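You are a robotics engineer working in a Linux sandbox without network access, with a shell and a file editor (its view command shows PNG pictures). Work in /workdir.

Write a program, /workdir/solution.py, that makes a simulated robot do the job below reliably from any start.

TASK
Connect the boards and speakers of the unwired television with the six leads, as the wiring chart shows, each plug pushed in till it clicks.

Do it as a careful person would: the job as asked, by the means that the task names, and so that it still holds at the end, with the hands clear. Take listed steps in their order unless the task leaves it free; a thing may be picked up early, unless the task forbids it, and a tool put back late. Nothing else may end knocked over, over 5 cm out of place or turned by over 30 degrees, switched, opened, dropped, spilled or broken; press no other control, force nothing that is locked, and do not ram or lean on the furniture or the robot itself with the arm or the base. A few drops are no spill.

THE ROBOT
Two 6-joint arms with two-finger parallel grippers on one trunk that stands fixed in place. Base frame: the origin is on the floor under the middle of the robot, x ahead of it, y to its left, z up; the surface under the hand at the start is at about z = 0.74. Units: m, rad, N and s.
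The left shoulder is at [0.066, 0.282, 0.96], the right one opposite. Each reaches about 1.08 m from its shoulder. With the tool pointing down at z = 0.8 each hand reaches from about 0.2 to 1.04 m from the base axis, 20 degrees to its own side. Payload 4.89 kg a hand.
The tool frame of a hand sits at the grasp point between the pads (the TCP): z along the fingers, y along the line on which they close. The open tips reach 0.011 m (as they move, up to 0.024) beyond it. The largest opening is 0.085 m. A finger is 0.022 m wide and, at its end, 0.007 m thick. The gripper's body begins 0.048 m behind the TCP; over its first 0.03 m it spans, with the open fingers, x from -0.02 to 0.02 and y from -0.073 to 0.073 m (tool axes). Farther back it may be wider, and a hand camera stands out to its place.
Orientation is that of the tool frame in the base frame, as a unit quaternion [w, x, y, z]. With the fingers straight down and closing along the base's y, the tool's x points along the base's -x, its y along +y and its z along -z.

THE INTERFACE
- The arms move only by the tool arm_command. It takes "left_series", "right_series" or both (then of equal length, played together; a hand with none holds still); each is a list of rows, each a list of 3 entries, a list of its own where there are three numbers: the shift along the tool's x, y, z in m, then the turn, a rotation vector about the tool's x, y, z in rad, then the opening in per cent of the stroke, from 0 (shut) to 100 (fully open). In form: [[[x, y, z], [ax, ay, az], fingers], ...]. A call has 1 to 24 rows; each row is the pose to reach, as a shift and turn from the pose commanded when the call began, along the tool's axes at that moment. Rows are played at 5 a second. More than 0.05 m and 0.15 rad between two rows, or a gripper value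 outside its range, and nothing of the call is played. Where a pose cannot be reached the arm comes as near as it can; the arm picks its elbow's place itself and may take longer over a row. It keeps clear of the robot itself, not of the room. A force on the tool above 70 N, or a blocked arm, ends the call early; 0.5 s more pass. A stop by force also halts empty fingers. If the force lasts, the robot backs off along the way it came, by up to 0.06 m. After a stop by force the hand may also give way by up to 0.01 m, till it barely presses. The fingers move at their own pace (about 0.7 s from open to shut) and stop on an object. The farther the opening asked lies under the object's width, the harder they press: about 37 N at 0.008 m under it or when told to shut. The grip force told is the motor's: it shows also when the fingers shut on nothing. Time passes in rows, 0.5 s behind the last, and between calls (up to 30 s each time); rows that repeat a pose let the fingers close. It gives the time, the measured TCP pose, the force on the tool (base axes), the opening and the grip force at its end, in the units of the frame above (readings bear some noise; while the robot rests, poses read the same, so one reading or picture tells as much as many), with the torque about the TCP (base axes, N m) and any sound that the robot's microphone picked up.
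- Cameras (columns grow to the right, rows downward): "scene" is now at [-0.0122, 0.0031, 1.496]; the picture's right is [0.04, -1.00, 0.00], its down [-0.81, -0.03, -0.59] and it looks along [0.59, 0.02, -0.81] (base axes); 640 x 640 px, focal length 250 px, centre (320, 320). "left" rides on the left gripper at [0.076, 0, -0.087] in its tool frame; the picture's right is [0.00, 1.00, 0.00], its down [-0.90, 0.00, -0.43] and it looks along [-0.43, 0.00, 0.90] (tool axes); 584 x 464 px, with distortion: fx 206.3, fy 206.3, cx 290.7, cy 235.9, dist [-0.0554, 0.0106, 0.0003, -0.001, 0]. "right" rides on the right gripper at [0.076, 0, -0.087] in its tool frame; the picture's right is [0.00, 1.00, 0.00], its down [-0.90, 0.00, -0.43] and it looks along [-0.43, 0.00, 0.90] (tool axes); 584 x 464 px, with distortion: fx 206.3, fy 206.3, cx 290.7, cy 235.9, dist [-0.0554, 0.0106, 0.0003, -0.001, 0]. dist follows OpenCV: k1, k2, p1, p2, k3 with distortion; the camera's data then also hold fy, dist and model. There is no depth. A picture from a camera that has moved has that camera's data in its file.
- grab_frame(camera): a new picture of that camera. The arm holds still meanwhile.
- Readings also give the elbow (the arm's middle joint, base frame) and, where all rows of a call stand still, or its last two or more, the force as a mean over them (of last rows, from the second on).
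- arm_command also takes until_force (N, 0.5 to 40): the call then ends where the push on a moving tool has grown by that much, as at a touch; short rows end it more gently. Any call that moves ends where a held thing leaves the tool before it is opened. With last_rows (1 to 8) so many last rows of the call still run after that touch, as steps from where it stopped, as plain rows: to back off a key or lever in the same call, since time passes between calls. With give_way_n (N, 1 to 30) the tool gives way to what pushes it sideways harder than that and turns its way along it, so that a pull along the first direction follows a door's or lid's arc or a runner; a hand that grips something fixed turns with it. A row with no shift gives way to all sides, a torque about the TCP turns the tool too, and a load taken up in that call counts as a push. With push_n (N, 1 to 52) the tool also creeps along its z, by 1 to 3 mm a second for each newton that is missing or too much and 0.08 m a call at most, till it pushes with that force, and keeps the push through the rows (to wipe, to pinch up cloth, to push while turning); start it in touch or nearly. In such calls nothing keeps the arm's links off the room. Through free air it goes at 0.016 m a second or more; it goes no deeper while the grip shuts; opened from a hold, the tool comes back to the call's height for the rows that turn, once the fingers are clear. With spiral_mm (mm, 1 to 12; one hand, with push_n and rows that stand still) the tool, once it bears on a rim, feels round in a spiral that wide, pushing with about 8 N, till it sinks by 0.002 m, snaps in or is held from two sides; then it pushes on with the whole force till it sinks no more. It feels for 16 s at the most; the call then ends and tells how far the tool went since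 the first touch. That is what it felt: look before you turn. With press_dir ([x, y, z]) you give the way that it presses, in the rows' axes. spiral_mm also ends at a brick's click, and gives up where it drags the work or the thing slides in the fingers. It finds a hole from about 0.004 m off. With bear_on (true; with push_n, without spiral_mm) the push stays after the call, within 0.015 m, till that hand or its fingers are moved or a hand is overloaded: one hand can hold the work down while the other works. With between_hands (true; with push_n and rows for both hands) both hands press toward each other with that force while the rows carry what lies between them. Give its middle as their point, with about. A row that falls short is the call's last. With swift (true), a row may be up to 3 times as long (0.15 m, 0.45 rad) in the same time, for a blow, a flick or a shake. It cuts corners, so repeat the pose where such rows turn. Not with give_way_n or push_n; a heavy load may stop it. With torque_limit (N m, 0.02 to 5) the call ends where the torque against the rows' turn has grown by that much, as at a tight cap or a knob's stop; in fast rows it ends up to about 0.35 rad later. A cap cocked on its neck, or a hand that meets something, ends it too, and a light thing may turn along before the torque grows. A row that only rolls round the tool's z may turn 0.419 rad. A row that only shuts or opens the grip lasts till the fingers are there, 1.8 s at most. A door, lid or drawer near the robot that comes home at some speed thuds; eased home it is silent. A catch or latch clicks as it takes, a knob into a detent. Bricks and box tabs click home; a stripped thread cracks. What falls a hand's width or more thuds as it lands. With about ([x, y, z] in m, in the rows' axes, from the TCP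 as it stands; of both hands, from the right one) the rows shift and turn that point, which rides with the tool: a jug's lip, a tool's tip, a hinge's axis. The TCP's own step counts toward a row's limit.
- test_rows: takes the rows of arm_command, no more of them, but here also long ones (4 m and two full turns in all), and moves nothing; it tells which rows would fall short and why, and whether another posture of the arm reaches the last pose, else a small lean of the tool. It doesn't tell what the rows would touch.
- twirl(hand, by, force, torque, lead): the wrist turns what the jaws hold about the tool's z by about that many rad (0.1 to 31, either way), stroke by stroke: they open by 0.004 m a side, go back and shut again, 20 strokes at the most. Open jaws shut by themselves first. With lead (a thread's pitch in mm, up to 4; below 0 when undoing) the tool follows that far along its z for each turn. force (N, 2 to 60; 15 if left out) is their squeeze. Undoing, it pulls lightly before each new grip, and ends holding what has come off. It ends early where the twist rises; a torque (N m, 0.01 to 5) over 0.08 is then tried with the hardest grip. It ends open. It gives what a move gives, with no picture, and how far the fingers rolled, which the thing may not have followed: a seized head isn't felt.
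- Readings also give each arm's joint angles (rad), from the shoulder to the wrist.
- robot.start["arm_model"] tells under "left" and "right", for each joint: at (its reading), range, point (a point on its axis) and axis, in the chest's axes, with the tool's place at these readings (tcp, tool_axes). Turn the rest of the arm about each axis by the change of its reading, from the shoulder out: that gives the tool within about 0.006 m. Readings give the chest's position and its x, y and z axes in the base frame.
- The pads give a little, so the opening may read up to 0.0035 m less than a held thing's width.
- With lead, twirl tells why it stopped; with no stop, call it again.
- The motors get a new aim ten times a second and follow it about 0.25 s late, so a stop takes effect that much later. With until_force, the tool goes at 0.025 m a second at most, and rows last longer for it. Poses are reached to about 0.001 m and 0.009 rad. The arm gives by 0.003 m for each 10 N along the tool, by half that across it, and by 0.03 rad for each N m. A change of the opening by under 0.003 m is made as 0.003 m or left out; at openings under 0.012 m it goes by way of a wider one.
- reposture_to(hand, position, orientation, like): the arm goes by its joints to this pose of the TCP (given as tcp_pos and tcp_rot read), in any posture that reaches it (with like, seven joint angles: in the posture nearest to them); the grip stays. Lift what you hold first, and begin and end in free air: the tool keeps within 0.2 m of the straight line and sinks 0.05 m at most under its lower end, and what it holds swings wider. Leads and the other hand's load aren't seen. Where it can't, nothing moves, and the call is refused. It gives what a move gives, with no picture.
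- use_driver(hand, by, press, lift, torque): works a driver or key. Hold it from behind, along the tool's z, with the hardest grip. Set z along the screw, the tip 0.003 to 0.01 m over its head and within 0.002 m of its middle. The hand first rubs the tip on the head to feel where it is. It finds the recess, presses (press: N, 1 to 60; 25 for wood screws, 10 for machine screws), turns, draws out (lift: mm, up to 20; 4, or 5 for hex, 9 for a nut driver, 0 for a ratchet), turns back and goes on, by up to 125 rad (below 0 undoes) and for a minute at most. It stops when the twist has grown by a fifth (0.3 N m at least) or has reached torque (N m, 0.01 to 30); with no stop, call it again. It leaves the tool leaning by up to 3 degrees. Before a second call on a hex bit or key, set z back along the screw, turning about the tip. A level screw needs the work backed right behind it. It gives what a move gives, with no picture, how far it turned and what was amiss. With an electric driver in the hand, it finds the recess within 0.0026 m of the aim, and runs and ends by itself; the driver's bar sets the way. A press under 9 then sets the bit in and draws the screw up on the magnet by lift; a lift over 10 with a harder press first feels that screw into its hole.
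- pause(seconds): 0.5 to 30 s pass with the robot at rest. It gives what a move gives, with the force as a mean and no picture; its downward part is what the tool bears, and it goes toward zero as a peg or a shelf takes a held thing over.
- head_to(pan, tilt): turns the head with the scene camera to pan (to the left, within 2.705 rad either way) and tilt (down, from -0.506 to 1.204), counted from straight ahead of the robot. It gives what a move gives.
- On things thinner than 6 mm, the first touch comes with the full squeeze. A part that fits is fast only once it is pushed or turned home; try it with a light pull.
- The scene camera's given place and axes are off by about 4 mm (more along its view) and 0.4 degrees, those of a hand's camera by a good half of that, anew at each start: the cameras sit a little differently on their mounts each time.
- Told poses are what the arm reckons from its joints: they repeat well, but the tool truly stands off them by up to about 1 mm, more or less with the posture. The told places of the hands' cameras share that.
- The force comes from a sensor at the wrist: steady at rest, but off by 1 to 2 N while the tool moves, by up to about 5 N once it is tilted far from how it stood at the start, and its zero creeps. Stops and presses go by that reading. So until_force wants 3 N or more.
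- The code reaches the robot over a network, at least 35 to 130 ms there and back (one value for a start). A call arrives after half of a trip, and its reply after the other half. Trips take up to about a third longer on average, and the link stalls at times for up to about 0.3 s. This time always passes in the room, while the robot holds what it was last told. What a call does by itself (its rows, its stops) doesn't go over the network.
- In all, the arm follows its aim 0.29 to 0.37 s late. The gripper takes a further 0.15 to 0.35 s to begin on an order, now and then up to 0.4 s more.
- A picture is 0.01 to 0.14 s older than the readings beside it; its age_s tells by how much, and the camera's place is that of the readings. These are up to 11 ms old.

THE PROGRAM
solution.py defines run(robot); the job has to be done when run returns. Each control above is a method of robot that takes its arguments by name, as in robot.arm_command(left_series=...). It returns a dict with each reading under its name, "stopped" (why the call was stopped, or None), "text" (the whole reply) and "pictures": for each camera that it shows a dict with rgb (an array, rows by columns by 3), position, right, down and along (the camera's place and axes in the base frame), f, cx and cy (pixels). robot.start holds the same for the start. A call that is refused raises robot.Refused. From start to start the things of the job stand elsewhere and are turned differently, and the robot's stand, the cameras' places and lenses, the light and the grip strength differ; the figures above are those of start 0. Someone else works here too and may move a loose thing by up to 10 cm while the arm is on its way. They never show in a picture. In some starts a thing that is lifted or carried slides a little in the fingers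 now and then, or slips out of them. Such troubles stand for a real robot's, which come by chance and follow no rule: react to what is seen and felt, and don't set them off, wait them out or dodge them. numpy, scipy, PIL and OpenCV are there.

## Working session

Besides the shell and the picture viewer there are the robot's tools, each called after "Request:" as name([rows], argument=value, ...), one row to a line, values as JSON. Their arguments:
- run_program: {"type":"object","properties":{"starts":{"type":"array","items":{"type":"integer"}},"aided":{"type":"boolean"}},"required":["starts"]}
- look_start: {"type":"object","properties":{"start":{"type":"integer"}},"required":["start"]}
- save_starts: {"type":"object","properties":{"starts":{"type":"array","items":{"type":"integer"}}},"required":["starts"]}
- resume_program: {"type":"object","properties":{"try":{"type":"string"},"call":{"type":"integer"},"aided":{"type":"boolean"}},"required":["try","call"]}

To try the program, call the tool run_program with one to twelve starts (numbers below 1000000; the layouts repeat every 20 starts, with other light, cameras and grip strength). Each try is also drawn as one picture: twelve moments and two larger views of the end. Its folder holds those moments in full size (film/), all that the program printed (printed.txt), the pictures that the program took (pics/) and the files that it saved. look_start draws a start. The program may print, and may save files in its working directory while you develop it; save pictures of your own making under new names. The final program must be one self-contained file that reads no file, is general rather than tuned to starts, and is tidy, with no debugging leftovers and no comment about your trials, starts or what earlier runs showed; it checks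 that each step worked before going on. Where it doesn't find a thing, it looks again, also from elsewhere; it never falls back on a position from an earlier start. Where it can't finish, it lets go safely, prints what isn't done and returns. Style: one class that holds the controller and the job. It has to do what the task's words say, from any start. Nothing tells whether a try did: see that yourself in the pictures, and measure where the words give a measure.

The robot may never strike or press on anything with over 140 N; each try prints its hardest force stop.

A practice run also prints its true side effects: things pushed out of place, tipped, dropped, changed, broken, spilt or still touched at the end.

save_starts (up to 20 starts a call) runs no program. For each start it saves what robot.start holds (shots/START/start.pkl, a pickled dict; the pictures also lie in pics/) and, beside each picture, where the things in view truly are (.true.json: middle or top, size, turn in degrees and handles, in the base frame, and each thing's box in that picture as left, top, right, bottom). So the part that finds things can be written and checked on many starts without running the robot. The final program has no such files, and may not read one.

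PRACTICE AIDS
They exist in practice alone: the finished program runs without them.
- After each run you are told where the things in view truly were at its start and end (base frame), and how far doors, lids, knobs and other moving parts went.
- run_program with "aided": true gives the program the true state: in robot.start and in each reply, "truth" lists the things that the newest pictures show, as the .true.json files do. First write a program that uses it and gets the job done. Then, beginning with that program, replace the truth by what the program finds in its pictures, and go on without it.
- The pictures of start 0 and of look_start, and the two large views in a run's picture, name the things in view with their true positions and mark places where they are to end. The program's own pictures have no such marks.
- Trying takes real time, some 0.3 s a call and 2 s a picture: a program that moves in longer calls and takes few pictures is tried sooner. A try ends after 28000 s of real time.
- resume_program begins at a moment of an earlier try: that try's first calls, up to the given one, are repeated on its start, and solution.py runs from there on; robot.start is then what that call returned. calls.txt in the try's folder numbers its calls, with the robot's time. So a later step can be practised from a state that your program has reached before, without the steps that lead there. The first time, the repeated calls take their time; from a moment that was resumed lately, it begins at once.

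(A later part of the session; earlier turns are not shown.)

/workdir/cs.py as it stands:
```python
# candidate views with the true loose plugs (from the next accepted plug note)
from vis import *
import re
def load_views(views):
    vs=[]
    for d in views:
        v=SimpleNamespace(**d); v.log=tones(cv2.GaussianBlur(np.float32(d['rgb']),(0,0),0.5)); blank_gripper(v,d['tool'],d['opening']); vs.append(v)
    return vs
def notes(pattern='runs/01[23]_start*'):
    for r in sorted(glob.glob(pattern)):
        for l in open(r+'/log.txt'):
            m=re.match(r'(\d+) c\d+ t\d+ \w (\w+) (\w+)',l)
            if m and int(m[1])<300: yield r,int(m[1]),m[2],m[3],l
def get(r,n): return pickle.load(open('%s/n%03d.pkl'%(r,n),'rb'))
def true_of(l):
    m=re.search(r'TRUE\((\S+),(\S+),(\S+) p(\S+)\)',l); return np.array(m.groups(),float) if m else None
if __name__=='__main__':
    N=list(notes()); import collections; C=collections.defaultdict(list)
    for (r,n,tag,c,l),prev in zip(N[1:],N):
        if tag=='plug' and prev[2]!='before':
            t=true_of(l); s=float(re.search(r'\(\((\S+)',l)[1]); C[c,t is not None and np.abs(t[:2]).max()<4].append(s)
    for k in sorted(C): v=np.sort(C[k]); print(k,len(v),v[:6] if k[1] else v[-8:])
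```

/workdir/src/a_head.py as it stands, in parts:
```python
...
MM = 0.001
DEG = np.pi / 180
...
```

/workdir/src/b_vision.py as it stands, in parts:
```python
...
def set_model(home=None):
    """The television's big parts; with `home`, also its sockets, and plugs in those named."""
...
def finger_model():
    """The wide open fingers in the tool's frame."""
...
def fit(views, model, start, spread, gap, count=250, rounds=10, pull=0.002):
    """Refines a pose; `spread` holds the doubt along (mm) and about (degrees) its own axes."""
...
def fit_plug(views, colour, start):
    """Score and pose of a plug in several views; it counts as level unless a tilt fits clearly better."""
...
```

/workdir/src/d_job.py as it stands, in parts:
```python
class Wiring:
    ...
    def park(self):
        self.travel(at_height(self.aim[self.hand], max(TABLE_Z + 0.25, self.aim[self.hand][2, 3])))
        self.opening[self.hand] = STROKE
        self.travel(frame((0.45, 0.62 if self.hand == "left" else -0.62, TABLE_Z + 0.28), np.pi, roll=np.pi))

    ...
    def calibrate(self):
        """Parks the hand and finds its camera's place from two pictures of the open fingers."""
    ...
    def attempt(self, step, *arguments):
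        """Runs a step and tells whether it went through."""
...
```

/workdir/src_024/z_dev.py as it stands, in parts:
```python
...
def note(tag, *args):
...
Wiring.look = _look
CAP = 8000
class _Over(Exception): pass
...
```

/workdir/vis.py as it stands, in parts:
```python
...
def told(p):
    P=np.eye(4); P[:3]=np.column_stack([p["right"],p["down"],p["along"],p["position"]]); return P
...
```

```bash
cd /workdir && sed -n 1,290p src/d_job.py
```

```text
class Wiring:
    """Controller and job. One hand works at a time; a step that fails raises RuntimeError."""

    def __init__(self, robot):
        self.robot = robot
        self.state = robot.start
        self.random = np.random.default_rng(0)
        self.hand = HANDS[0]
        self.aim = {hand: self.tool(hand) for hand in HANDS}
        self.opening = dict.fromkeys(HANDS, STROKE)
        self.mount = {}  # The pose of each hand's camera in its tool's frame.
        self.set, self.set_known = None, False
        self.held = None  # The pose of the held plug in the tool's frame.
        self.girth = None  # The width (mm) of what the fingers should be holding.
        self.refuge = None  # Where the held plug is put down if it cannot go on.
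        self.home, self.home_in_doubt = set(), False
        self.likely = {colour: [] for colour in LEADS}  # Places where loose plugs are expected.
        self.laid = set()  # Leads that were laid into the set before; they are laid a little otherwise next time.
        self.balks = []  # Poses at which a plug could not be gripped, once for each failure.

    # Moving

    def call(self, control, **arguments):
        """Uses a control of the robot and listens for a plug coming out."""
        reply = getattr(self.robot, control)(**arguments)
        self.home_in_doubt |= heard(reply, "pop")
        return reply

    def tool(self, hand=None):
        """The measured pose of a tool."""
        hand = hand or self.hand
        w, *xyz = self.state[hand + "_tcp_rot"]
        pose = frame(self.state[hand + "_tcp_pos"])
        pose[:3, :3] = Rotation.from_quat([*xyz, w]).as_matrix()
        return pose

    def width(self):
        return self.state[self.hand + "_grip_width"] / MM

    def play(self, poses, **options):
        """Plays tool poses as rows and tells why they were stopped, if they were."""
        hand = self.hand
        for first in range(0, len(poses), 22):
            part = poses[first:first + 22]
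            rows = [[step[:3, 3].tolist(), Rotation.from_matrix(step[:3, :3]).as_rotvec().tolist(),
                     100 * self.opening[hand] / STROKE] for step in np.linalg.inv(self.aim[hand]) @ part]
            self.state = self.call("arm_command", **{hand + "_series": rows}, **options)
            self.aim[hand] = self.tool() if self.state["stopped"] else part[-1]
            if self.state["stopped"]:
                return self.state["stopped"]
        return None

    def move(self, *goals, step=0.04, eased=False):
        """Goes through free air by way of these tool poses and comes to rest at the last."""
        poses = [self.aim[self.hand]]
        for goal in goals:
            poses += path(self.hand, poses[-1], goal, step, eased)
        stopped = self.play(poses[1:] + poses[-1:] * 2)
        if stopped:
            raise RuntimeError(stopped)
        tool = self.tool()
        self.aim[self.hand] = tool if distance(tool, poses[-1]) > 0.004 else shifted(
            poses[-1], (tool - poses[-1])[:3, 3] / 2)

    def arrive(self, *goals, step):
        """Like move, where the last pose has to be met closely."""
        self.move(*goals, step=step)
        if distance(self.tool(), goals[-1]) > 2.5 * MM:
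            raise RuntimeError("the arm does not reach far enough")

    def travel(self, goal):
        here = self.aim[self.hand]
        level = max(here[2, 3], goal[2, 3], TRAVEL_Z)
        self.move(at_height(here, level), at_height(goal, level), goal)

    def feel(self, goal, force=3, step=0.4 * MM):
        """Creeps toward a pose and tells whether something was met on the way."""
        return bool(self.play(path(self.hand, self.aim[self.hand], goal, step), until_force=force))

    def grip(self, opening):
        self.opening[self.hand] = opening
        self.play([self.aim[self.hand]])

    def carrying(self, plug):
        """The tool pose that brings the held plug to this pose."""
        return plug @ np.linalg.inv(self.held)

    def park(self):
        self.travel(at_height(self.aim[self.hand], max(TABLE_Z + 0.25, self.aim[self.hand][2, 3])))
        self.opening[self.hand] = STROKE
        self.travel(frame((0.45, 0.62 if self.hand == "left" else -0.62, TABLE_Z + 0.28), np.pi, roll=np.pi))

    def use(self, hand):
        if hand != self.hand:
            self.park()
            self.hand = hand

    # Places

    def spot(self, x, y):
        """Where the middle of a plug would lie at this place (mm) in the set's frame."""
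        return apply(self.set, np.array([x, y, ground(x, y) + 4.5]) * MM)

    def place(self, pose):
        return tuple((np.linalg.inv(self.set) @ pose)[:2, 3] / MM)

    def lying(self, pose):
        """The pose of a plug that lies level on whatever is under this one."""
        return frame(self.spot(*self.place(pose)), angles(pose)[0])

    def socket(self, name):
        return self.set @ socket_frame(name)

    def off_chart(self, tool):
        """The tool's pose, drawn back if it would come near the chart."""
        return shifted(tool, min(CHART_X - 30 - self.place(tool)[0], 0) * MM * self.set[:3, 0])

    # Seeing

    def picture(self, camera):
        return self.call("grab_frame", camera=camera)["pictures"][camera]

    def look(self):
        view = make_view(self.picture(self.hand), self.tool() @ self.mount[self.hand])
        blank_gripper(view, self.tool(), self.width() * MM)
        return view

    def look_over(self, point, height=0.18):
        """A view from above a point, or from as near to that as an arm reaches, clear of the chart."""
        spare = {hand: posture(hand, frame(point, roll=np.pi))[2] for hand in HANDS}
        if spare[self.hand] < min(-0.04, max(spare.values()) - 0.03):
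            self.use(max(spare, key=spare.get))
        here, choices = self.aim[self.hand], []
        for yaw in heading(here) + np.arange(0, 360, 20) * DEG:
            above = frame(point + (0, 0, height), yaw, roll=np.pi) @ frame(-self.mount[self.hand][:3, 3])
            tool = within_reach(self.hand, self.off_chart(above) if self.set_known else above)
            if abs(posture(self.hand, tool)[1]) < 2.75:
                choices.append((abs(wrist_turn(self.hand, here, tool)) + 25 * distance(tool, above), tool))
        self.travel(min(choices, key=lambda choice: choice[0])[1])
        return self.look()

    def calibrate(self):
        """Parks the hand and finds its camera's place from two pictures of the open fingers."""
        picture = self.robot.start["pictures"][self.hand]
        told = np.linalg.inv(self.aim[self.hand]) @ make_view(picture).pose
        told[:3, :3] = Rotation.from_matrix(told[:3, :3]).as_matrix()
        self.park()
        views = [make_view(shot, told) for shot in (picture, self.picture(self.hand))]
        pose = fit(views, finger_model(), np.eye(4), (1.8, 1.8, 1.8, 0, 0, 0), 2.5 * MM, count=600)[1]
        score, pose = fit(views, finger_model(), pose, (0.5, 0.5, 0.5, 0, 0, 0), 1 * MM, count=1000)
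        note("mount", score, pose[:3, 3] / MM)
        self.mount[self.hand] = np.linalg.inv(pose) @ told

    def guess_set(self):
        """Rough poses of the television: where it was last seen, then as the head's camera shows it."""
        if self.set is not None:
            yield self.set
        turns = [frame(yaw=yaw * DEG) for yaw in range(-24, 25, 4)]
        for pan, tilt in ((0.12, 0.8), (0.4, 0.7), (-0.2, 0.9)):
            self.park()
            self.call("head_to", pan=pan, tilt=tilt)
            view = make_view(self.picture("scene"))
            for _, pose in scan(view, set_model(), np.array([0.72, 0.1, TABLE_Z]), 0.35, turns, 16 * MM, 2, count=400):
                yield pose

    def find_set(self):
        """Measures the television with a hand's camera, and believes the pose if the sockets show there."""
        for pose in self.guess_set():
            views = [self.look_over(apply(pose, (-0.03, y, 0)), 0.3) for y in (-0.07, 0.07)]
            rough, pose = fit(views, set_model(), pose, (10, 10, 0, 0, 0, 3), 10 * MM, count=600)
            score, pose = fit(views, set_model(self.home), pose, (2, 2, 0, 0, 0, 0.7), 4 * MM, count=900)
            sockets = [max(fit([view], socket_model(name, 0 if name in self.home else None), pose @ socket_frame(name),
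                               (1.5, 1.5, 0, 0, 0, 0), 2.5 * MM, count=100, rounds=5)[0] for view in views)
                       for name in SOCKETS]
            note("set", rough, score, pose, np.array(sockets))
            note("setviews", "set", views, [(score, pose)])
            if np.median(sockets) > 0.14:
                self.set, self.set_known = pose, True
                return
        raise RuntimeError("the television was not found")

    def suspects(self, colour, view, middle):
        """Poses around a point at which a view seems to show a loose plug of this colour, the best first."""
        model, turns = plug_model(colour), [frame(yaw=yaw * DEG) for yaw in range(0, 360, 12)]
        found = [fit([view], model, pose, (1, 1, 0, 0, 0, 6), 2.2 * MM) for dx in (-0.035, 0.035) for dy in (-0.035, 0.035)
                 for _, pose in scan(view, model, middle + (dx, dy, 0), 0.038, turns, 2.5 * MM, 4)]
        taken = [offset(self.socket(name), 11) for name in SOCKETS] + [self.socket(name) for name in self.home]
        if self.home.isdisjoint(LEADS[colour].sockets):
            taken += [pose for pose in self.balks if self.balks_at(pose) > 1]
        poses = []
        note("candidates", colour, [view], sorted(found, key=lambda entry: -entry[0])[:4])
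        for score, pose in sorted(found, key=lambda entry: -entry[0]):
            if (score > 0.12 and self.place(pose)[0] < CHART_X and worn_colour([view], LEADS[colour].width, pose) == colour
                    and not any(overlap(view, pose, other) for other in taken + poses)):
                poses.append(pose)
        return poses[:2]

    def examine(self, colour, first, pose):
        """Looks at a suspect from other sides; if it is a plug of this colour, gives its pose and the views."""
        aside = self.tool()[:3, 1] * 0.04
        aside *= 1 if aside @ (pose - first.pose)[:3, 3] > 0 else -1
        views = [first, self.look_over(pose[:3, 3] + aside, 0.17)]
        ray, rise = (first.pose - pose)[:3, 3], (self.lying(pose) - pose)[2, 3]
        pose = max((fit(views, plug_model(colour), shifted(pose, ray * (rise + up * MM) / ray[2]), (1, 1, 2, 0, 0, 4),
                        2.5 * MM, count=120, rounds=5) for up in range(-14, 29, 7)), key=lambda entry: entry[0])[1]
        score, pose = fit_plug(views, colour, pose)
        if 0.11 < score < 0.25:
            views.append(self.look_over(pose[:3, 3] + np.cross(aside, (0, 0, 1.4)), 0.16))
            score, pose = fit_plug(views, colour, pose)
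        note("plug", colour, views, [(score, pose)])
        return (pose, views) if score > 0.16 and worn_colour(views, LEADS[colour].width, pose) == colour else None

    def find_plug(self, colour):
        """Searches for a loose plug, first where it is likely to be and then all round."""
        lead = LEADS[colour]
        anchors = [SOCKETS[name][:2] for name in lead.sockets if name in self.home]
        places = self.likely[colour][:3] + (anchors or [(-lead.length / 2 - 15, lead.beside)])
        places += [np.add(places[0], step) for step in ((40, 0), (-40, 0), (0, 40), (0, -40))]
        around = [(x, y) for x in range(-420, 91, 125) for y in range(-625, 626, 125)
                  if all(np.hypot(x - ax, y - ay) < lead.length + 90 for ax, ay in anchors)]
        for place in places + sorted(around, key=lambda place: np.hypot(*np.subtract(place, places[0]))):
            middle = self.spot(*place) + (*self.random.uniform(-0.008, 0.008, 2), 0)
            view = self.look_over(middle)
            for pose in self.suspects(colour, view, middle):
                found = self.examine(colour, view, pose)
                if found:
                    self.likely[colour] = [self.place(offset(found[0], -back)) for back in (0, lead.length + 20)]
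                    return found
        self.balks = []
        raise RuntimeError(f"no loose {colour} plug was found")

    def is_seated(self, name):
        """Whether a socket is seen with its plug fully home."""
        socket, views = self.socket(name), []
        for aside in (-25, 25):
            views.append(self.look_over(offset(socket, -10, aside)[:3, 3], 0.15))
            scores = [fit(views, socket_model(name, gap), socket, (2.5, 2.5, 1, 0, 0, 0), 2.2 * MM)[0]
                      for gap in (0, 3.5, 7, 11)]
            note("seated", name, views, [(scores[0], socket)], np.array(scores))
            if scores[0] == max(scores) > 0.2:
                return True
        return scores[0] == max(scores) > 0.16

    def inspect(self):
        """Looks at every plug that was pushed home, and strikes off those that are not."""
        self.home_in_doubt = False
        for colour, lead in LEADS.items():
            for name in lead.sockets:
                if name in self.home and not self.is_seated(name):
                    self.home.remove(name)
                    self.likely[colour].insert(0, SOCKETS[name][:2])

    # Handling

    def balks_at(self, plug):
        return sum(distance(plug, pose) < 0.012 for pose in self.balks)

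    def choose_grasp(self, colour, plug, goal, anchor=None, via=None, by_cable=False):
        """The handiest hand and grasp that reach both poses of the plug, and nearly reach the one on the way.

        If the lead's other end is fixed at `anchor`, the wrist must turn the way that the cable bends.
        """
        girth, back = (cable_width(colour), 13 * MM) if by_cable else (LEADS[colour].width, 0)
        choices = []
        for hand, side, lean in product(HANDS, (1, -1), range(-15, 46, 5)):
            hold = shifted(grasp(girth, side, side * lean * DEG), (-back, 0, 0))
            tools = [plug @ hold, goal @ hold]
            spare = min(spare_reach(hand, tool) for tool in tools)
            if spare > 0.002 and (anchor is None or abs(wrist_turn(hand, *tools) - bend(anchor, plug, goal)) < np.pi):
                stretch = max(0, 0.02 - spare) + (0 if via is None else max(0, -posture(hand, via @ hold)[2]))
                cost = 20 + abs(lean) + 4 * (side < 0) + 6 * (hand != self.hand) + 600 * stretch
                choices.append(SimpleNamespace(cost=cost, hand=hand, hold=hold, girth=girth, side=side, lean=side * lean))
        return min(choices, key=lambda choice: choice.cost, default=None)

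    def choose_route(self, colour, plug, socket, stages, anchor=None, via=None):
        """The stage, if any, at which to grip the plug anew on the handiest way to its socket, and the first grasp.

        A plug that has just refused the fingers is brought to a stage by its cable.
        """
        by_cable = self.balks_at(plug) % 2 == 1
        routes = [] if by_cable else [(None, self.choose_grasp(colour, plug, socket, anchor, via))]
        routes += [(stage, self.choose_grasp(colour, plug, stage, anchor, by_cable=by_cable),
                    self.choose_grasp(colour, stage, socket, anchor, via)) for stage in stages]
        routes = [route for route in routes if all(route[1:])]
        return min(routes, key=lambda route: sum(leg.cost for leg in route[1:]), default=(None, None))[:2]

    def take(self, colour, plug, views, choice):
        """Grips a loose plug, or the cable right behind it, and lifts it, first drawing it out of any socket."""
```

```bash
cd /workdir && sed -n 290,560p src/d_job.py
```

```text
        """Grips a loose plug, or the cable right behind it, and lifts it, first drawing it out of any socket."""
        self.balks.append(plug)
        if choice is None:
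            raise RuntimeError(f"the {colour} plug is out of reach")
        note("grasp", choice.hand, choice.side, choice.lean, "cable" if choice.girth < 6 else 0)
        self.use(choice.hand)
        self.opening[self.hand] = (LEADS[colour].width + 8) * MM
        self.travel(shifted(plug @ choice.hold, (0, 0, 0.024)))
        view = self.look()
        score = fit([view], plug_model(colour), plug, (1.5, 1.5, 0, 0, 0, 3), 2.2 * MM)[0]
        note("before", colour, [view], [(score, plug)])
        if score < 0.11:
            raise RuntimeError(f"the {colour} plug is no longer there")
        score, plug = fit_plug(views + [view], colour, plug)
        note("plug", colour, views + [view], [(score, plug)])
        self.opening[self.hand] = wide = max(choice.girth + 8, 14) * MM
        tool, growth = plug @ choice.hold, fingertip(choice.girth * MM) - fingertip(wide)
        self.move(offset(tool, z=-18), step=0.02)
        if (self.feel(offset(tool, z=-3), force=4, step=1.5 * MM)
                or self.feel(shifted(tool, (0, 0, -growth - 2 * MM)))):
            rise = self.tool()[2, 3] + growth * abs(tool[2, 2]) + 0.5 * MM - tool[2, 3]
            note("touch", rise / MM)
            if rise > 5 * MM:
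                raise RuntimeError(f"something is in the fingers' way at the {colour} plug")
            tool = shifted(tool, (0, 0, rise))
        self.arrive(tool, step=0.003)
        self.held, self.girth, self.refuge = np.linalg.inv(choice.hold), choice.girth, self.lying(plug)
        self.grip(0)
        self.check_grip(colour)
        self.balks = []
        if any(distance(plug, self.socket(name)) < 0.009 for name in SOCKETS):
            self.refuge = self.lying(offset(plug, -32))
            tool = shifted(tool, -0.012 * plug[:3, 0])
            self.move(tool, step=0.004)
        for rise, back in ((0.012, 0), (0.03, 0.004)):
            if self.feel(shifted(tool, (0, 0, rise) - back * plug[:3, 0]), force=10, step=3 * MM):
                raise RuntimeError(f"the {colour} plug does not come up freely")

    def check_grip(self, colour):
        note("width", self.width())
        if abs(self.width() - self.girth) > 1.3:
            raise RuntimeError(f"the fingers do not hold the {colour} lead")

    def lay_lead(self, colour, rest, end):
        """Lifts the whole lead, sets the hanging plug down at `rest` and draws the held one to `end`."""
        length, landing = (LEADS[colour].length + 20) * MM, touchdown(colour, rest, end)
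        plug = self.tool() @ self.held
        plug = frame(plug[:3, 3], angles(plug)[0])
        high, drop = TABLE_Z + 0.075 + length, landing[2, 3] - rest[2]
        self.move(*(self.off_chart(self.carrying(plug @ frame((share * (HANG - length), 0, up * drop - 0.03))))
                    for share, up in ((0.1, 0.45), (0.45, 0.8), (1, 1))), step=0.02)
        self.move(at_height(self.aim[self.hand], high + 0.02), step=0.02)
        self.move(self.carrying(at_height(landing, high)), step=0.035, eased=True)
        self.check_grip(colour)
        run_out = np.linalg.norm((end - landing)[:2, 3])
        for ahead, up in ((0, 1), (0.3, 0.87), (0.6, 0.66), (0.85, 0.42)):
            self.move(self.carrying(landing @ frame((run_out * ahead, 0, drop * (up - 1)))), step=0.012)
        self.move(self.carrying(end), step=0.012)

    def sighting_pose(self, name, other_end):
        """Where to hold a plug so that the camera sees its socket past the fingers."""
        socket = self.socket(name)
        if self.held[0, 0] > 0:
            return offset(socket, -14 - 12 * max(self.held[2, 0], 0), 0, 28)
        side = np.sign(apply(np.linalg.inv(socket), other_end)[1])
        return offset(socket, 12 - 35 * self.held[2, 0], side * (self.width() + 16), 35)

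    def sight_socket(self, colour, name):
        """Measures the held plug and its socket in one view, and gives the socket's pose."""
        self.check_grip(colour)
        view, model = self.look(), plug_model(colour)
        own = [SimpleNamespace(**{**vars(view), "pose": self.mount[self.hand]})]
        held = max((fit(own, model, offset(self.held, x), (1.5, 0.5, 0, 0, 0, 0), 2.2 * MM, rounds=6) for x in (-4, 0, 4, 8)),
                   key=lambda entry: entry[0] - 0.12 * (distance(entry[1], self.held) > 5 * MM))[1]
        score, held = fit(own, model, held, (0.5, 0.3, 0, 0, 0, 0), 1.5 * MM)
        note("held", colour, own, [(score, held)], np.linalg.inv(self.held) @ held)
        slide, self.held = (np.linalg.inv(self.held) @ held)[0, 3] / MM, held
        if not -3.5 < slide < 5:
            raise RuntimeError(f"the {colour} plug has slid in the fingers")
        socket = fit([view], socket_model(name), self.socket(name), (2.5, 2.5, 0, 0, 0, 0), 2.5 * MM)[1]
        score, socket = fit([view], socket_model(name), socket, (0.6, 0.6, 0, 0, 0, 0), 1.5 * MM)
        note("socket", name, [view], [(score, socket)], np.linalg.inv(self.socket(name)) @ socket)
        if score < 0.19:
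            self.set_known = False
            raise RuntimeError(f"the {name} socket is not where it was")
        self.set = shifted(self.set, (socket - self.socket(name))[:3, 3])
        return socket

    def relative(self, socket):
        """Where (mm) the held plug is in the frame of a socket."""
        return (np.linalg.inv(socket) @ self.tool() @ self.held)[:3, 3] / MM

    def touch_roof(self, socket, x, z):
        """Lowers the held plug from (x, z) onto a socket's roof and gives the height of the touch (all in mm)."""
        above = self.carrying(offset(socket, x, 0, z))
        self.move(at_height(self.aim[self.hand], max(above[2, 3], self.aim[self.hand][2, 3])),
                  at_height(above, max(above[2, 3], self.aim[self.hand][2, 3])), above, step=0.008)
        if not self.feel(shifted(above, (0, 0, -12 * MM))):
            raise RuntimeError("the plug missed the roof of its socket")
        return self.relative(socket)[2]

    def gauge(self, socket):
        """Finds the held plug's height and pitch from where its body and then its nose touch the socket's roof."""
        body = self.touch_roof(socket, 3.2, 16)
        nose = self.touch_roof(socket, -2.8, body + 1.5)
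        excess = body - nose - 2
        pitch = -excess / (6.2 if excess > 0 else 5.4)
        note("roof", round(body, 2), round(nose, 2), round(pitch / DEG, 1))
        if abs(pitch) > 0.35:
            raise RuntimeError("the plug sits askew in the fingers")
        level = offset(self.held, z=7.3 + pitch * (2.8 if excess > 0 else 5.4) - nose)
        self.move(shifted(self.aim[self.hand], (0, 0, 3 * MM)), step=0.004)
        for share in (1, 0.75, 0.5, 0.25, 0):
            self.held = level @ frame(pitch=share * pitch)
            if spare_reach(self.hand, self.carrying(socket)) > -0.002:
                return

    def push(self, socket, depth, axis=None):
        """Pushes the held plug toward a depth (mm), rocks it there about an axis, and tells whether it clicked."""
        poses = path(self.hand, self.aim[self.hand], self.carrying(offset(socket, depth)), 5 * MM)
        for way in (1, 1, -1, -1, 0, 0) if axis else ():
            poses.append(self.carrying(offset(offset(socket, depth + 3) @ frame(**{axis: way * ROCKING[axis]}), -3)))
        self.play(poses)
        note("push", axis or "straight", self.relative(socket), -np.array(self.state[self.hand + "_force"]) @ socket[:3, :3], heard(self.state, "snap"))
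        return heard(self.state, "snap")

    def plug_in(self, colour, name):
        """Lines the held plug up and pushes it home. One that binds is rocked, since more force would slide the set."""
        socket = self.sight_socket(colour, name)
        self.gauge(socket)
        self.arrive(*(self.carrying(offset(socket, x, 0, z)) for x, z in ((-12, 10.5), (-12, 0), (-9, 0))), step=0.004)
        clicked = self.push(socket, 4.5)
        for beyond, axis in product((5, 7), ROCKING):
            if clicked or self.relative(socket)[0] > 5:
                break
            clicked = self.push(socket, self.relative(socket)[0] + beyond, axis)
        depth = self.relative(socket)[0]
        self.play([self.carrying(offset(socket, depth))] * 2)
        if not (clicked or heard(self.state, "snap")):
            self.set_known = False
            self.move(self.carrying(offset(socket, depth - 12)), step=2 * MM)
            raise RuntimeError(f"the {colour} plug did not click into the {name} socket")
        self.home.add(name)
        self.set = shifted(self.set, max(depth - 1, 0) * MM * socket[:3, 0])
        self.release(colour)

    def release(self, colour):
        self.held = None
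        self.grip((max(self.width(), LEADS[colour].width) + 7) * MM)
        clear = offset(self.aim[self.hand], z=-15)
        self.move(clear, at_height(clear, max(clear[2, 3], TRAVEL_Z)), step=0.012)

    def put_down(self, colour):
        """Sets the held plug down at its refuge, by touch, and lets go."""
        try:
            if self.width() > 1:
                goal, here = self.carrying(self.refuge), self.aim[self.hand]
                if distance(goal, here) > 0.008:
                    level = max(here[2, 3], goal[2, 3] + 0.035)
                    self.move(at_height(here, level), at_height(goal, level), shifted(goal, (0, 0, 0.035)), step=0.012)
                self.feel(shifted(goal, (0, 0, -3 * MM)), step=1.2 * MM)
        finally:
            self.likely[colour].insert(0, self.place(self.tool() @ self.held))
            self.release(colour)

    # The job

    def first_plug(self, colour):
        """Lays a lead into the set and plugs one end in, or first lays it before the set to grip it anew."""
        lead = LEADS[colour]
        name = lead.sockets[0]
        plug, views = self.find_plug(colour)
        rest = self.spot(*(lead.rest + self.random.uniform(-12, 12, 2) * (colour in self.laid)))
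        socket = self.socket(name)
        before = self.lying(offset(socket, -32))
        in_place = (distance(plug, before) < 0.025 and plug[:3, 0] @ socket[:3, 0] > 0.5 and not self.balks_at(plug)
                    and self.choose_grasp(colour, plug, socket, offset(socket, -150) @ frame(yaw=np.pi)))
        stages = [self.set @ frame(np.array([STAGE_X, y + way * lead.length / 2, 4.5]) * MM, way * np.pi / 2)
                  for way, y in product((-1, 1), (-100, 0, 100))]
        stage, choice = (None, in_place) if in_place else self.choose_route(
            colour, plug, socket, stages, via=touchdown(colour, rest, offset(socket, -14)))
        self.take(colour, plug, views, choice)
        if stage is not None:
            note("stage", colour)
            self.refuge = stage
            self.lay_lead(colour, offset(stage, -lead.length)[:3, 3], offset(stage, z=35))
            return self.put_down(colour)
        self.refuge, self.likely[colour] = before, [lead.rest]
        if in_place:
            self.approach(self.sighting_pose(name, rest))
        else:
            self.laid.add(colour)
            self.lay_lead(colour, rest, self.sighting_pose(name, rest))
        self.plug_in(colour, name)

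    def second_plug(self, colour):
        """Swings the free plug of a lead round to its socket and plugs it in, if need be gripping it anew there."""
        name, other = sorted(LEADS[colour].sockets, key=self.home.__contains__)
        plug, views = self.find_plug(colour)
        socket, anchor = self.socket(name), self.socket(other)
        stage, choice = self.choose_route(colour, plug, socket, [], anchor)
        if choice is None:
            stages = [self.lying(offset(socket, *self.random.uniform((-60, -12), (-35, 12)))) for _ in range(4)]
            stage, choice = self.choose_route(colour, plug, socket, stages, anchor)
        self.take(colour, plug, views, choice)
        goal = self.sighting_pose(name, anchor[:3, 3]) if stage is None else offset(stage, z=30)
        span = (LEADS[colour].length + 28) * MM
        if distance(plug, anchor) < 0.85 * span and distance(plug, socket) > 0.08:
            # A slack cable may lie behind a part of the set, so it is carried high.
            note("high", colour)
            self.move(*(self.carrying(shifted(pose, 0.3 * (anchor - pose)[:3, 3] + (0, 0, span / 2)))
                        for pose in (plug, goal)), step=0.012)
        self.approach(goal)
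        if stage is not None:
            note("stage", colour)
            self.refuge = stage
            return self.put_down(colour)
        self.plug_in(colour, name)

    def approach(self, plug):
        self.move(self.carrying(shifted(plug, (0, 0, 0.015))), self.carrying(plug), step=0.012)

    def attempt(self, step, *arguments):
        """Runs a step and tells whether it went through."""
        try:
            step(*arguments)
            return True
        except (RuntimeError, self.robot.Refused) as trouble:
            print("Trouble:", trouble)
            return False

    def advance(self, colour):
        """Takes the next step that this lead needs."""
        if not self.set_known:
            self.find_set()
        if self.home_in_doubt:
            self.inspect()
        plugged = self.home.intersection(LEADS[colour].sockets)
        if len(plugged) < 2:
            (self.second_plug if plugged else self.first_plug)(colour)

    def connect(self, colour):
        """Plugs in both ends of a lead; if the second end keeps failing, starts over with the first."""
        ends, stalls = set(LEADS[colour].sockets), 0
        for _ in range(TRIES):
            plugged = self.home & ends
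            if (plugged == ends and not self.home_in_doubt) or self.state["clock"] > TIME_LIMIT:
                return
            if len(plugged) == 1 and stalls >= 5:
                self.home -= plugged
                self.likely[colour] = [SOCKETS[name][:2] for name in plugged]
            self.attempt(self.advance, colour)
            if self.held is not None:
                self.attempt(self.put_down, colour)
            stalls = stalls + 1 if self.home & ends == plugged and stalls < 5 else 0

    def run(self):
        for self.hand in reversed(HANDS):
            self.calibrate()
        for _ in range(ROUNDS):
            for colour in LEADS:
                self.connect(colour)
            if self.set_known and self.attempt(self.inspect) and len(self.home) == len(SOCKETS):
                break
        self.attempt(self.park)
        missing = [name for name in SOCKETS if name not in self.home]
        print("Not plugged in: " + ", ".join(missing) if missing else "All twelve plugs are home.")


def run(robot):
    Wiring(robot).run()
```

```bash
cd /workdir && python3 brief.py 027_82 | tail -70; cat brief.py; cat pv.py
```

```text
== 027_82
1 c2 L blue [0.35] L+25 {0.33 66,-7,27,-99 T0,0,1 p0} tch1.5 w11 HIGH held0.25(0.3 T-1,-1,1 p0)  LEFT0.42(0.2,1.5) roof6.2/-2 0:10!
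14 c29 L yellow [0.47] L+0 {0.40 -115,350,10,-179 T0,-0,2 p0} tch1.7 w15 held0.28(1.0 T-1,0,0 p0) board0.37(1.0,1.3) roof7.3/3 0:11!
27 c61 L yellow [0.44] L-0 {0.36 -60,-26,27,-93 T0,0,1 p0} tch1.0 w15 held0.12(-0.6 T1,0,0 p0) utlet0.33(-1.1,-0.1) roof6.9/-3 -1:7!
39 c89 R grey [0.42] R+-10 {0.42 -125,-373,11,-180 T0,-0,1 p0} tch1.0 w19 held0.18(1.6 T-1,-0,-0 p-5) board0.39(-0.2,-0.0) roof6.7/-4 1:10!
52 c122 R grey [0.30] L--15 {0.30 104,-14,27,-14 T-1,-0,1 p0} tch1.0 w19 held0.18(-2.2 T0,0,0 p0)  KEYS0.39(-1.7,-0.4) roof6.9/-0 0:9!
64 c154 R white [0.49] R+0 {0.51 -114,-315,11,-179 T0,-0,1 p0} tch1.7 w27 STAGE
73 c180 R white [0.53] R-40 {0.45 -265,-185,3,-91 T1,-0,2 p0} tch1.3 w27 held0.28(-0.3 T0,0,-0 p0) PANEL0.30(0.5,0.8) roof7.6/-2 -0:11!
86 c217 L white [0.44] L+5 {0.44 53,115,27,110 T-0,1,1 p0} tch0.8 w27 STAGE
94 c238 L white [0.46] L+15 {0.44 109,93,28,35,4,-7 T0,0,1 p3} tch0.5 w27
  ! c249 stopped in row 7 (left hand): the held thing left the tool; the commanded pose is now the  []
  Trouble: the white plug does not come up freely
101 c253 L white [0.53] L+15 {0.44 112,90,28,30 T0,-0,2 p3} tch0.6 w28 held0.19(0.5 T-1,-1,2 p3) board0.49(-0.6,0.3) roof7.2/0 0:15 r2:9 y3:12 p7:2!
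import sys,re
# compact log: one line per step
for run in sys.argv[1:]:
  out=[];line='';seat=[]
  for l in open('runs/'+run.replace('_','_start')+'/log.txt'):
    l=l.rstrip(); m=re.match(r'(\d+) c(\d+) t(\d+) (\w) (\w+) ?(.*)',l)
    if not m:
        out.append(line); line=''; out.append('  '+l.strip()[:130]); continue
    n,c,t,h,tag,r=m.groups(); tr=re.search(r'TRUE\((.*)\)',r); tr='T'+tr[1] if tr else ''
    if tag=='candidates':
        f=re.findall(r'\((-?[\d.]+) <',r)
        if line.endswith(']') and r.split()[0] in line: line+='[%s]'%f[0]
        else: out.append(line); line='%s c%s %s %s [%s]'%(n,c,h,r.split()[0],f[0] if f else '')
    elif tag=='plug':
        f=re.search(r'\(\((-?[\d.]+) <(.*?)\|(.*?)>',r); p=[round(float(x)) for x in f[2].split()+f[3].split()]
        new=' {%s %s %s}'%(f[1],','.join(map(str,p if p[4] or p[5] else p[:4])),tr)
        line=re.sub(r' \{[^}]*\}(?= [LR][+-]\S*$)','',line)+new
    elif tag=='grasp': f=r.split(); line+=' %s%s%s%s'%(f[0][0].upper(),'+' if f[1]=='1' else '-',int(f[2])*int(f[1]),'' if f[3] in('0','False') else 'r'+f[3])
    elif tag=='touch': line+=' tch'+r[:-1]
    elif tag=='width':
        if ' w'+str(round(float(r))) not in line: line+=' w'+str(round(float(r)))
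    elif tag=='held': f=re.search(r'\((-?[\d.]+)\) <(.*?)\|(.*?)>',r); line+=' held%s(%s %s)'%(f[1],f[2].split()[0],tr)
    elif tag=='socket': f=re.search(r'(.*) p\d+ \((-?[\d.]+)\) <(.*?)\|',r); line+=' %s%s(%s)'%(f[1][-5:],f[2],','.join(f[3].split()[:2]))
    elif tag=='roof': f=r.split(); line+=' roof%.1f/%.0f'%(float(f[1]),float(f[2]))
    elif tag=='high': line+=' HIGH'
    elif tag=='stage': line+=' STAGE'
    elif tag=='push': f=re.findall(r'-?[\d.]+',r); f=f[-6:]; line+=' %s%.0f:%.0f'%(r[0]*(r[0] in 'ryp'),float(f[0]),float(f[3]))+('!' if 'True' in r else '')
    elif tag=='seated':
        f=[int(round(100*float(x))) for x in re.search(r'\[(.*)\]',r)[1].split()]
        if not line.startswith('seat'): out.append(line); line='seat %s'%n
        line+=' %d/%d'%(f[0],max(f[1:]))
    elif tag in('front','before','mount','setviews'): pass
    elif tag=='set': out.append(line); line='%s c%s set %s med %s'%(n,c,re.search(r'<.*>',r)[0],sorted(re.search(r'\[(.*)\]',r)[1].split())[5])
    else: out.append(line); line='%s c%s %s %s %s'%(n,c,h,tag,r[:150])
  print('==',run); print('\n'.join(l for l in out+[line] if l))
# pv.py half scale run_start:note[:i] ... : crops round the pose of a note, with the model drawn (note! = without)
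from cs import *
import sys
half,sc=int(sys.argv[1]),int(sys.argv[2]); ims=[]
for a in sys.argv[3:]:
    f=a.rstrip('!').split(':'); t=get('runs/'+f[0].replace('_','_start'),int(f[1]))
    for d in (t[2] if len(f)<3 else [t[2][int(f[2])]]):
        v=SimpleNamespace(**d); m=[] if a.endswith('!') else plug_model(t[1]) if t[1] in LEADS else socket_model(t[1],0)
        im=crop(d['rgb'],v,m[:2],t[3][0][1],half,sc); cv2.putText(im,a,(3,15),0,.5,(255,255,0),1); ims.append(im)
tile(ims,min(len(ims),1600//(2*half*sc)))
```

```bash
cd /workdir && grep -n -B8 -A3 "left the tool" runs/024_105/log.txt runs/027_82/log.txt runs/024_107/log.txt | cut -c1-220 | head -90
```

```text
grep: runs/024_105/log.txt: No such file or directory
grep: runs/027_82/log.txt: No such file or directory
grep: runs/024_107/log.txt: No such file or directory
```

```bash
cd /workdir && grep -h -B6 -A3 "left the tool" runs/024_start105/log.txt runs/027_start82/log.txt runs/024_start107/log.txt | cut -c1-200 | head -70; python3 brief.py 024_105 024_107 | grep -i -A2 -B1 white | cut -c1-220 | head -40
```

```text
94 c227 t517 L plug white p35 ((0.43 <51.5 115.6 26.9|108.3 -0.0 0.0>))
95 c227 t517 L grasp left -1 0 0
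96 c229 t521 L before white p36 ((0.29 <51.5 115.6 26.9|108.3 -0.0 0.0>))
97 c229 t521 L plug white p36 ((0.39 <51.4 115.6 27.2|108.5 -0.0 0.0>))
98 c232 t530 L touch 1.26
99 c234 t533 L width 26.80
   ! c236 stopped in row 7 (left hand): the held thing left the tool; the commanded pose is now the  []
   Trouble: the white plug does not come up freely
100 c240 t543 L candidates white p37 ((0.39 <54.0 115.9 27.5|108.3 -0.0 0.0>) (0.38 <53.9 115.8 27.5|108.3 -0.0 0.0>) (0.22 <-9.6 95.7 27.5|-155.5 -0.0 0.0>) (0.22 <57.2 106.5 27.5|-70.5 -0.0 0.0>))
101 c244 t550 L plug white p39 ((0.26 <54.1 115.9 28.5|107.8 -0.0 0.0>))
--
95 c240 t763 L plug white p32 ((0.48 <108.9 92.9 28.4|34.5 4.2 -6.9>)) TRUE(0,-0,1 p3)
96 c240 t763 L grasp left 1 15 0
97 c242 t767 L before white p33 ((0.37 <108.9 92.9 28.4|34.5 4.2 -6.9>))
98 c242 t767 L plug white p33 ((0.44 <109.0 92.9 28.4|34.6 4.3 -6.9>)) TRUE(0,0,1 p3)
99 c245 t776 L touch 0.57
100 c247 t779 L width 26.80
   ! c249 stopped in row 7 (left hand): the held thing left the tool; the commanded pose is now the  []
   Trouble: the white plug does not come up freely
101 c253 t789 L candidates white p34 ((0.53 <111.7 90.1 27.5|31.0 -0.0 0.0>) (0.52 <111.7 90.1 27.5|30.7 -0.0 0.0>) (0.27 <103.7 85.5 27.5|-152.5 -0.0 0.0>) (0.25 <104.3 85.0 27.5|-154.2 -0.0 0.0>))
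102 c255 t793 L plug white p35 ((0.48 <111.8 90.1 28.9|30.8 -0.0 0.0>)) TRUE(0,-0,1 p3)
--
79 c199 t468 L plug white p31 ((0.54 <-106.9 -324.6 11.1|-178.9 -0.0 0.0>))
80 c199 t468 L grasp left 1 0 0
81 c201 t476 L before white p32 ((0.59 <-106.9 -324.6 11.1|-178.9 -0.0 0.0>))
82 c201 t476 L plug white p32 ((0.54 <-106.8 -324.9 11.7|-178.8 -0.0 0.0>))
83 c204 t486 L touch 0.34
84 c206 t488 L width 27.10
   ! c210 stopped in row 5 (left hand): the held thing left the tool; the commanded pose is now the  ['heard: thud']
   Trouble: stopped in row 5 (left hand): the held thing left the tool; the commanded pose is now the measured one
85 c214 t503 L candidates white p33 ((0.23 <-48.5 -249.5 12.5|-93.0 -0.0 0.0>) (0.22 <-54.4 -249.3 12.5|-89.1 -0.0 0.0>) (0.19 <-43.5 -249.3 12.5|-93.0 -0.0 0.0>) (0.18 <-107.5 -291.2 12.5|-92.2 -0.0 
86 c216 t510 L candidates white p34 ((0.22 <63.5 131.5 27.5|-89.1 -0.0 0.0>) (0.21 <108.7 37.4 27.5|-177.3 -0.0 0.0>) (0.19 <9.1 21.8 27.5|13.9 -0.0 0.0>) (0.19 <18.7 122.7 27.5|178.3 -0.0 0.0>))
87 c218 t516 L candidates white p35 ((0.38 <-133.0 -291.8 12.5|177.8 -0.0 0.0>) (0.25 <-121.4 -290.6 12.5|174.3 -0.0 0.0>) (0.24 <-121.8 -290.7 12.5|175.7 -0.0 0.0>) (0.18 <-21.7 -304.4 12.5|-88.9 -0.
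68 c166 L grey [0.33] L-0 {0.25 105,-13,26,-14 } tch2.4 w19 held0.17(-1.2 )  KEYS0.35(-1.8,0.6) roof6.7/-1 1:10!
80 c192 L white [0.57] L+0 {0.50 -98,-339,11,-178 } tch1.1 w27 held0.25(1.3 ) PANEL0.41(2.4,0.7) roof6.5/2 0:11!
93 c225 L white [0.39] L-0 {0.39 51,116,27,108 } tch1.2 w27
  ! c236 stopped in row 7 (left hand): the held thing left the tool; the commanded pose is now the  []
  Trouble: the white plug does not come up freely
100 c240 L white [0.39] L-0 {0.28 54,116,28,108 } tch0.4 w27 held0.18(-0.7 ) board0.34(-2.7,0.7) roof7.0/1 0:14!
112 c268 L red [0.39] L+0 {0.39 -125,290,11,180 } tch1.3 w23 held0.24(0.5 ) utlet0.35(1.3,-2.2) roof6.8/-1 -0:9!
125 c302 L red [0.39] L+0 {0.33 -83,-50,28,-150 } tch0.6 w23 held0.26(1.0 ) UPPLY0.42(2.2,0.6) roof7.5/4 0:14!
--
66 c172 L grey [0.35] L-0 {0.27 104,-15,26,-14 } tch2.4 w19 held0.15(-1.3 )  KEYS0.42(-0.9,-0.1) roof7.2/-1 -0:12!
78 c197 L white [0.58] L+0 {0.54 -107,-325,12,-179 } tch0.3 w27
  ! c210 stopped in row 5 (left hand): the held thing left the tool; the commanded pose is now the  ['heard: thud']
  Trouble: stopped in row 5 (left hand): the held thing left the tool; the commanded pose is now the measured one
85 c214 L white [0.23][0.22][0.38] L+0 {0.52 -134,-290,7,178,0,20 } tch12.1
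  Trouble: something is in the fingers' way at the white plug
93 c226 L white [0.52][0.20][0.21][0.44][0.41][0.50][0.52][0.50][0.50][0.36][0.20][0.12][0.07][0.27][0.02][0.22] {0.08 -98,-78,16,-175 }
110 c260 L white [0.09][0.48] R+0 {0.36 62,-295,12,-1,-3,-17 } tch8.0
  Trouble: something is in the fingers' way at the white plug
117 c274 R white [0.49][0.54][0.20][0.46][0.30][0.49][0.49][0.47][0.45][0.36][0.28][0.19][0.26][0.23] {0.10 -69,-64,50,99 }
132 c304 R white [0.09][0.07][0.50][0.42][0.29][0.25][0.08][0.17] {0.18 -45,66,23,94,-10,-20 }
141 c324 R white [0.14] {0.07 45,-687,3,3 } {0.06 84,-709,4,-2 }
144 c330 R white [0.13][0.06][0.02][0.19][0.07][0.14] {0.04 -161,-687,-10,2 }
151 c344 R white [0.01][0.21][0.20] {0.14 -46,55,23,-95,2,8 }
155 c354 R white [0.02][0.28][0.21][0.14] {0.06 -278,-681,14,0 }
160 c364 R white [0.18][0.19]
  ! c367  ['right hand out of reach, approached as far as the arm can: row 12 (row 12: the arm would m']
162 c368 R white [0.18][0.25][0.06][0.28][0.20] {0.06 -472,48,-5,180 }
168 c384 R white [0.14] {0.04 -385,-699,-8,0 }
170 c389 R white [0.26][0.18][0.08][0.16][0.16][0.15][0.17][0.01][0.17][0.17][0.20][0.12][0.01][0.18][0.17][0.19] {0.09 -472,576,10,-180 }
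187 c428 L white [0.07][0.01][0.18] {0.06 -474,654,0,-180 }
  Trouble: no loose white plug was found
191 c439 L white [0.47] L+0 {0.44 63,-295,11,0,-4,-25 } tch12.0
  Trouble: something is in the fingers' way at the white plug
197 c448 L white [0.52][0.50][0.53] L+0 {0.44 -133,-289,5,180,1,21 } tch14.1
  Trouble: something is in the fingers' way at the white plug
205 c461 L white [0.51][0.50][0.52][0.43][0.48][0.49][0.51][0.47][0.48][0.19][0.21][0.17][0.07][0.26][0.01][0.21][0.08][0.45][0.09][0.16][0.06][0.01][0.26] {0.11 132,-169,20,110 }
229 c514 R white [0.20][0.20][0.18][0.09][0.18][0.23][0.01][0.15] {0.07 -168,-687,5,-3 } {0.09 -152,-687,14,180 }
239 c534 R white [0.13] {0.05 -59,-688,-8,-1 } {0.08 -92,-687,-3,179 }
  ! c541  ['right hand out of reach, approached as far as the arm can: row 11 (row 11: the arm would m']
242 c542 R white [0.19][0.24][0.14][0.14][0.19]
```

```bash
cd /workdir && cp -r src src_027 && python3 - <<'E'
import re
p='src/d_job.py'; s=open(p).read()
def rep(a,b):
    global s
    assert s.count(a)==1,(s.count(a),a)
    s=s.replace(a,b)
rep('''        told[:3, :3] = Rotation.from_matrix(told[:3, :3]).as_matrix()
        self.park()
''','''        told[:3, :3] = Rotation.from_matrix(told[:3, :3]).as_matrix()
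        self.mount[self.hand] = told
        self.park()
''')
rep('''        score, pose = fit(views, finger_model(), pose, (0.5, 0.5, 0.5, 0, 0, 0), 1 * MM, count=1000)
        note("mount", score, pose[:3, 3] / MM)
''','''        pose = fit(views, finger_model(), pose, (0.5, 0.5, 0.5, 0, 0, 0), 1 * MM, count=1000)[1]
        note("mount", 0, pose[:3, 3] / MM)
''')
rep('''            rough, pose = fit(views, set_model(), pose, (10, 10, 0, 0, 0, 3), 10 * MM, count=600)
            score, pose = fit(views, set_model(self.home), pose, (2, 2, 0, 0, 0, 0.7), 4 * MM, count=900)
''','''            pose = fit(views, set_model(), pose, (10, 10, 0, 0, 0, 3), 10 * MM, count=600)[1]
            pose = fit(views, set_model(self.home), pose, (2, 2, 0, 0, 0, 0.7), 4 * MM, count=900)[1]
''')
rep('''note("set", rough, score, pose, np.array(sockets))''','''note("set", 0, 0, pose, np.array(sockets))''')
rep('''note("setviews", "set", views, [(score, pose)])''','''note("setviews", "set", views, [(0, pose)])''')
rep('''SimpleNamespace(cost=cost, hand=hand, hold=hold, girth=girth, side=side, lean=side * lean)''','''SimpleNamespace(cost=cost, hand=hand, hold=hold, girth=girth)''')
rep('''note("grasp", choice.hand, choice.side, choice.lean, "cable" if choice.girth < 6 else 0)''',
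    '''note("grasp", choice.hand, 1 if choice.hold[0, 0] > 0 else -1, round(np.arcsin(choice.hold[0, 2]) / DEG), "cable" if choice.girth < 6 else 0)''')
rep('''        score, plug = fit_plug(views + [view], colour, plug)
        note("plug", colour, views + [view], [(score, plug)])
''','''        plug = fit_plug(views + [view], colour, plug)[1]
        note("plug", colour, views + [view], [(score, plug)])
''')
rep('''        score, held = fit(own, model, held, (0.5, 0.3, 0, 0, 0, 0), 1.5 * MM)
        note("held", colour, own, [(score, held)], np.linalg.inv(self.held) @ held)
''','''        held = fit(own, model, held, (0.5, 0.3, 0, 0, 0, 0), 1.5 * MM)[1]
        note("held", colour, own, [(0.0, held)], np.linalg.inv(self.held) @ held)
''')
rep('''            self.calibrate()
''','''            self.attempt(self.calibrate)
''')
open(p,'w').write(s)
E
cat > final.sh <<'E'
#!/bin/bash
cd /workdir; cat src/a_head.py src/b_vision.py src/c_arm.py src/d_job.py | grep -v '^ *note(' > solution.py; python3 -c "import solution"; python3 -m pyflakes solution.py 2>/dev/null; grep -n "note" solution.py; awk 'length>125{print FILENAME": "FNR": "length}' solution.py
E
chmod +x final.sh; ./final.sh; wc solution.py; sed -i 's/^CAP = 8000/CAP = 4500/' src/z_dev.py; ./mk.sh; tail -3 solution.py
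```

```text
solution.py: 269: 127
solution.py: 794: 126
  985  6418 50246 solution.py
    try: job.run()
    except _Over: print("CAP")
    builtins.print(" | ".join(_LOG.troubles)[-700:], "| real %.0f s" % (time.time() - _LOG.t0))
```

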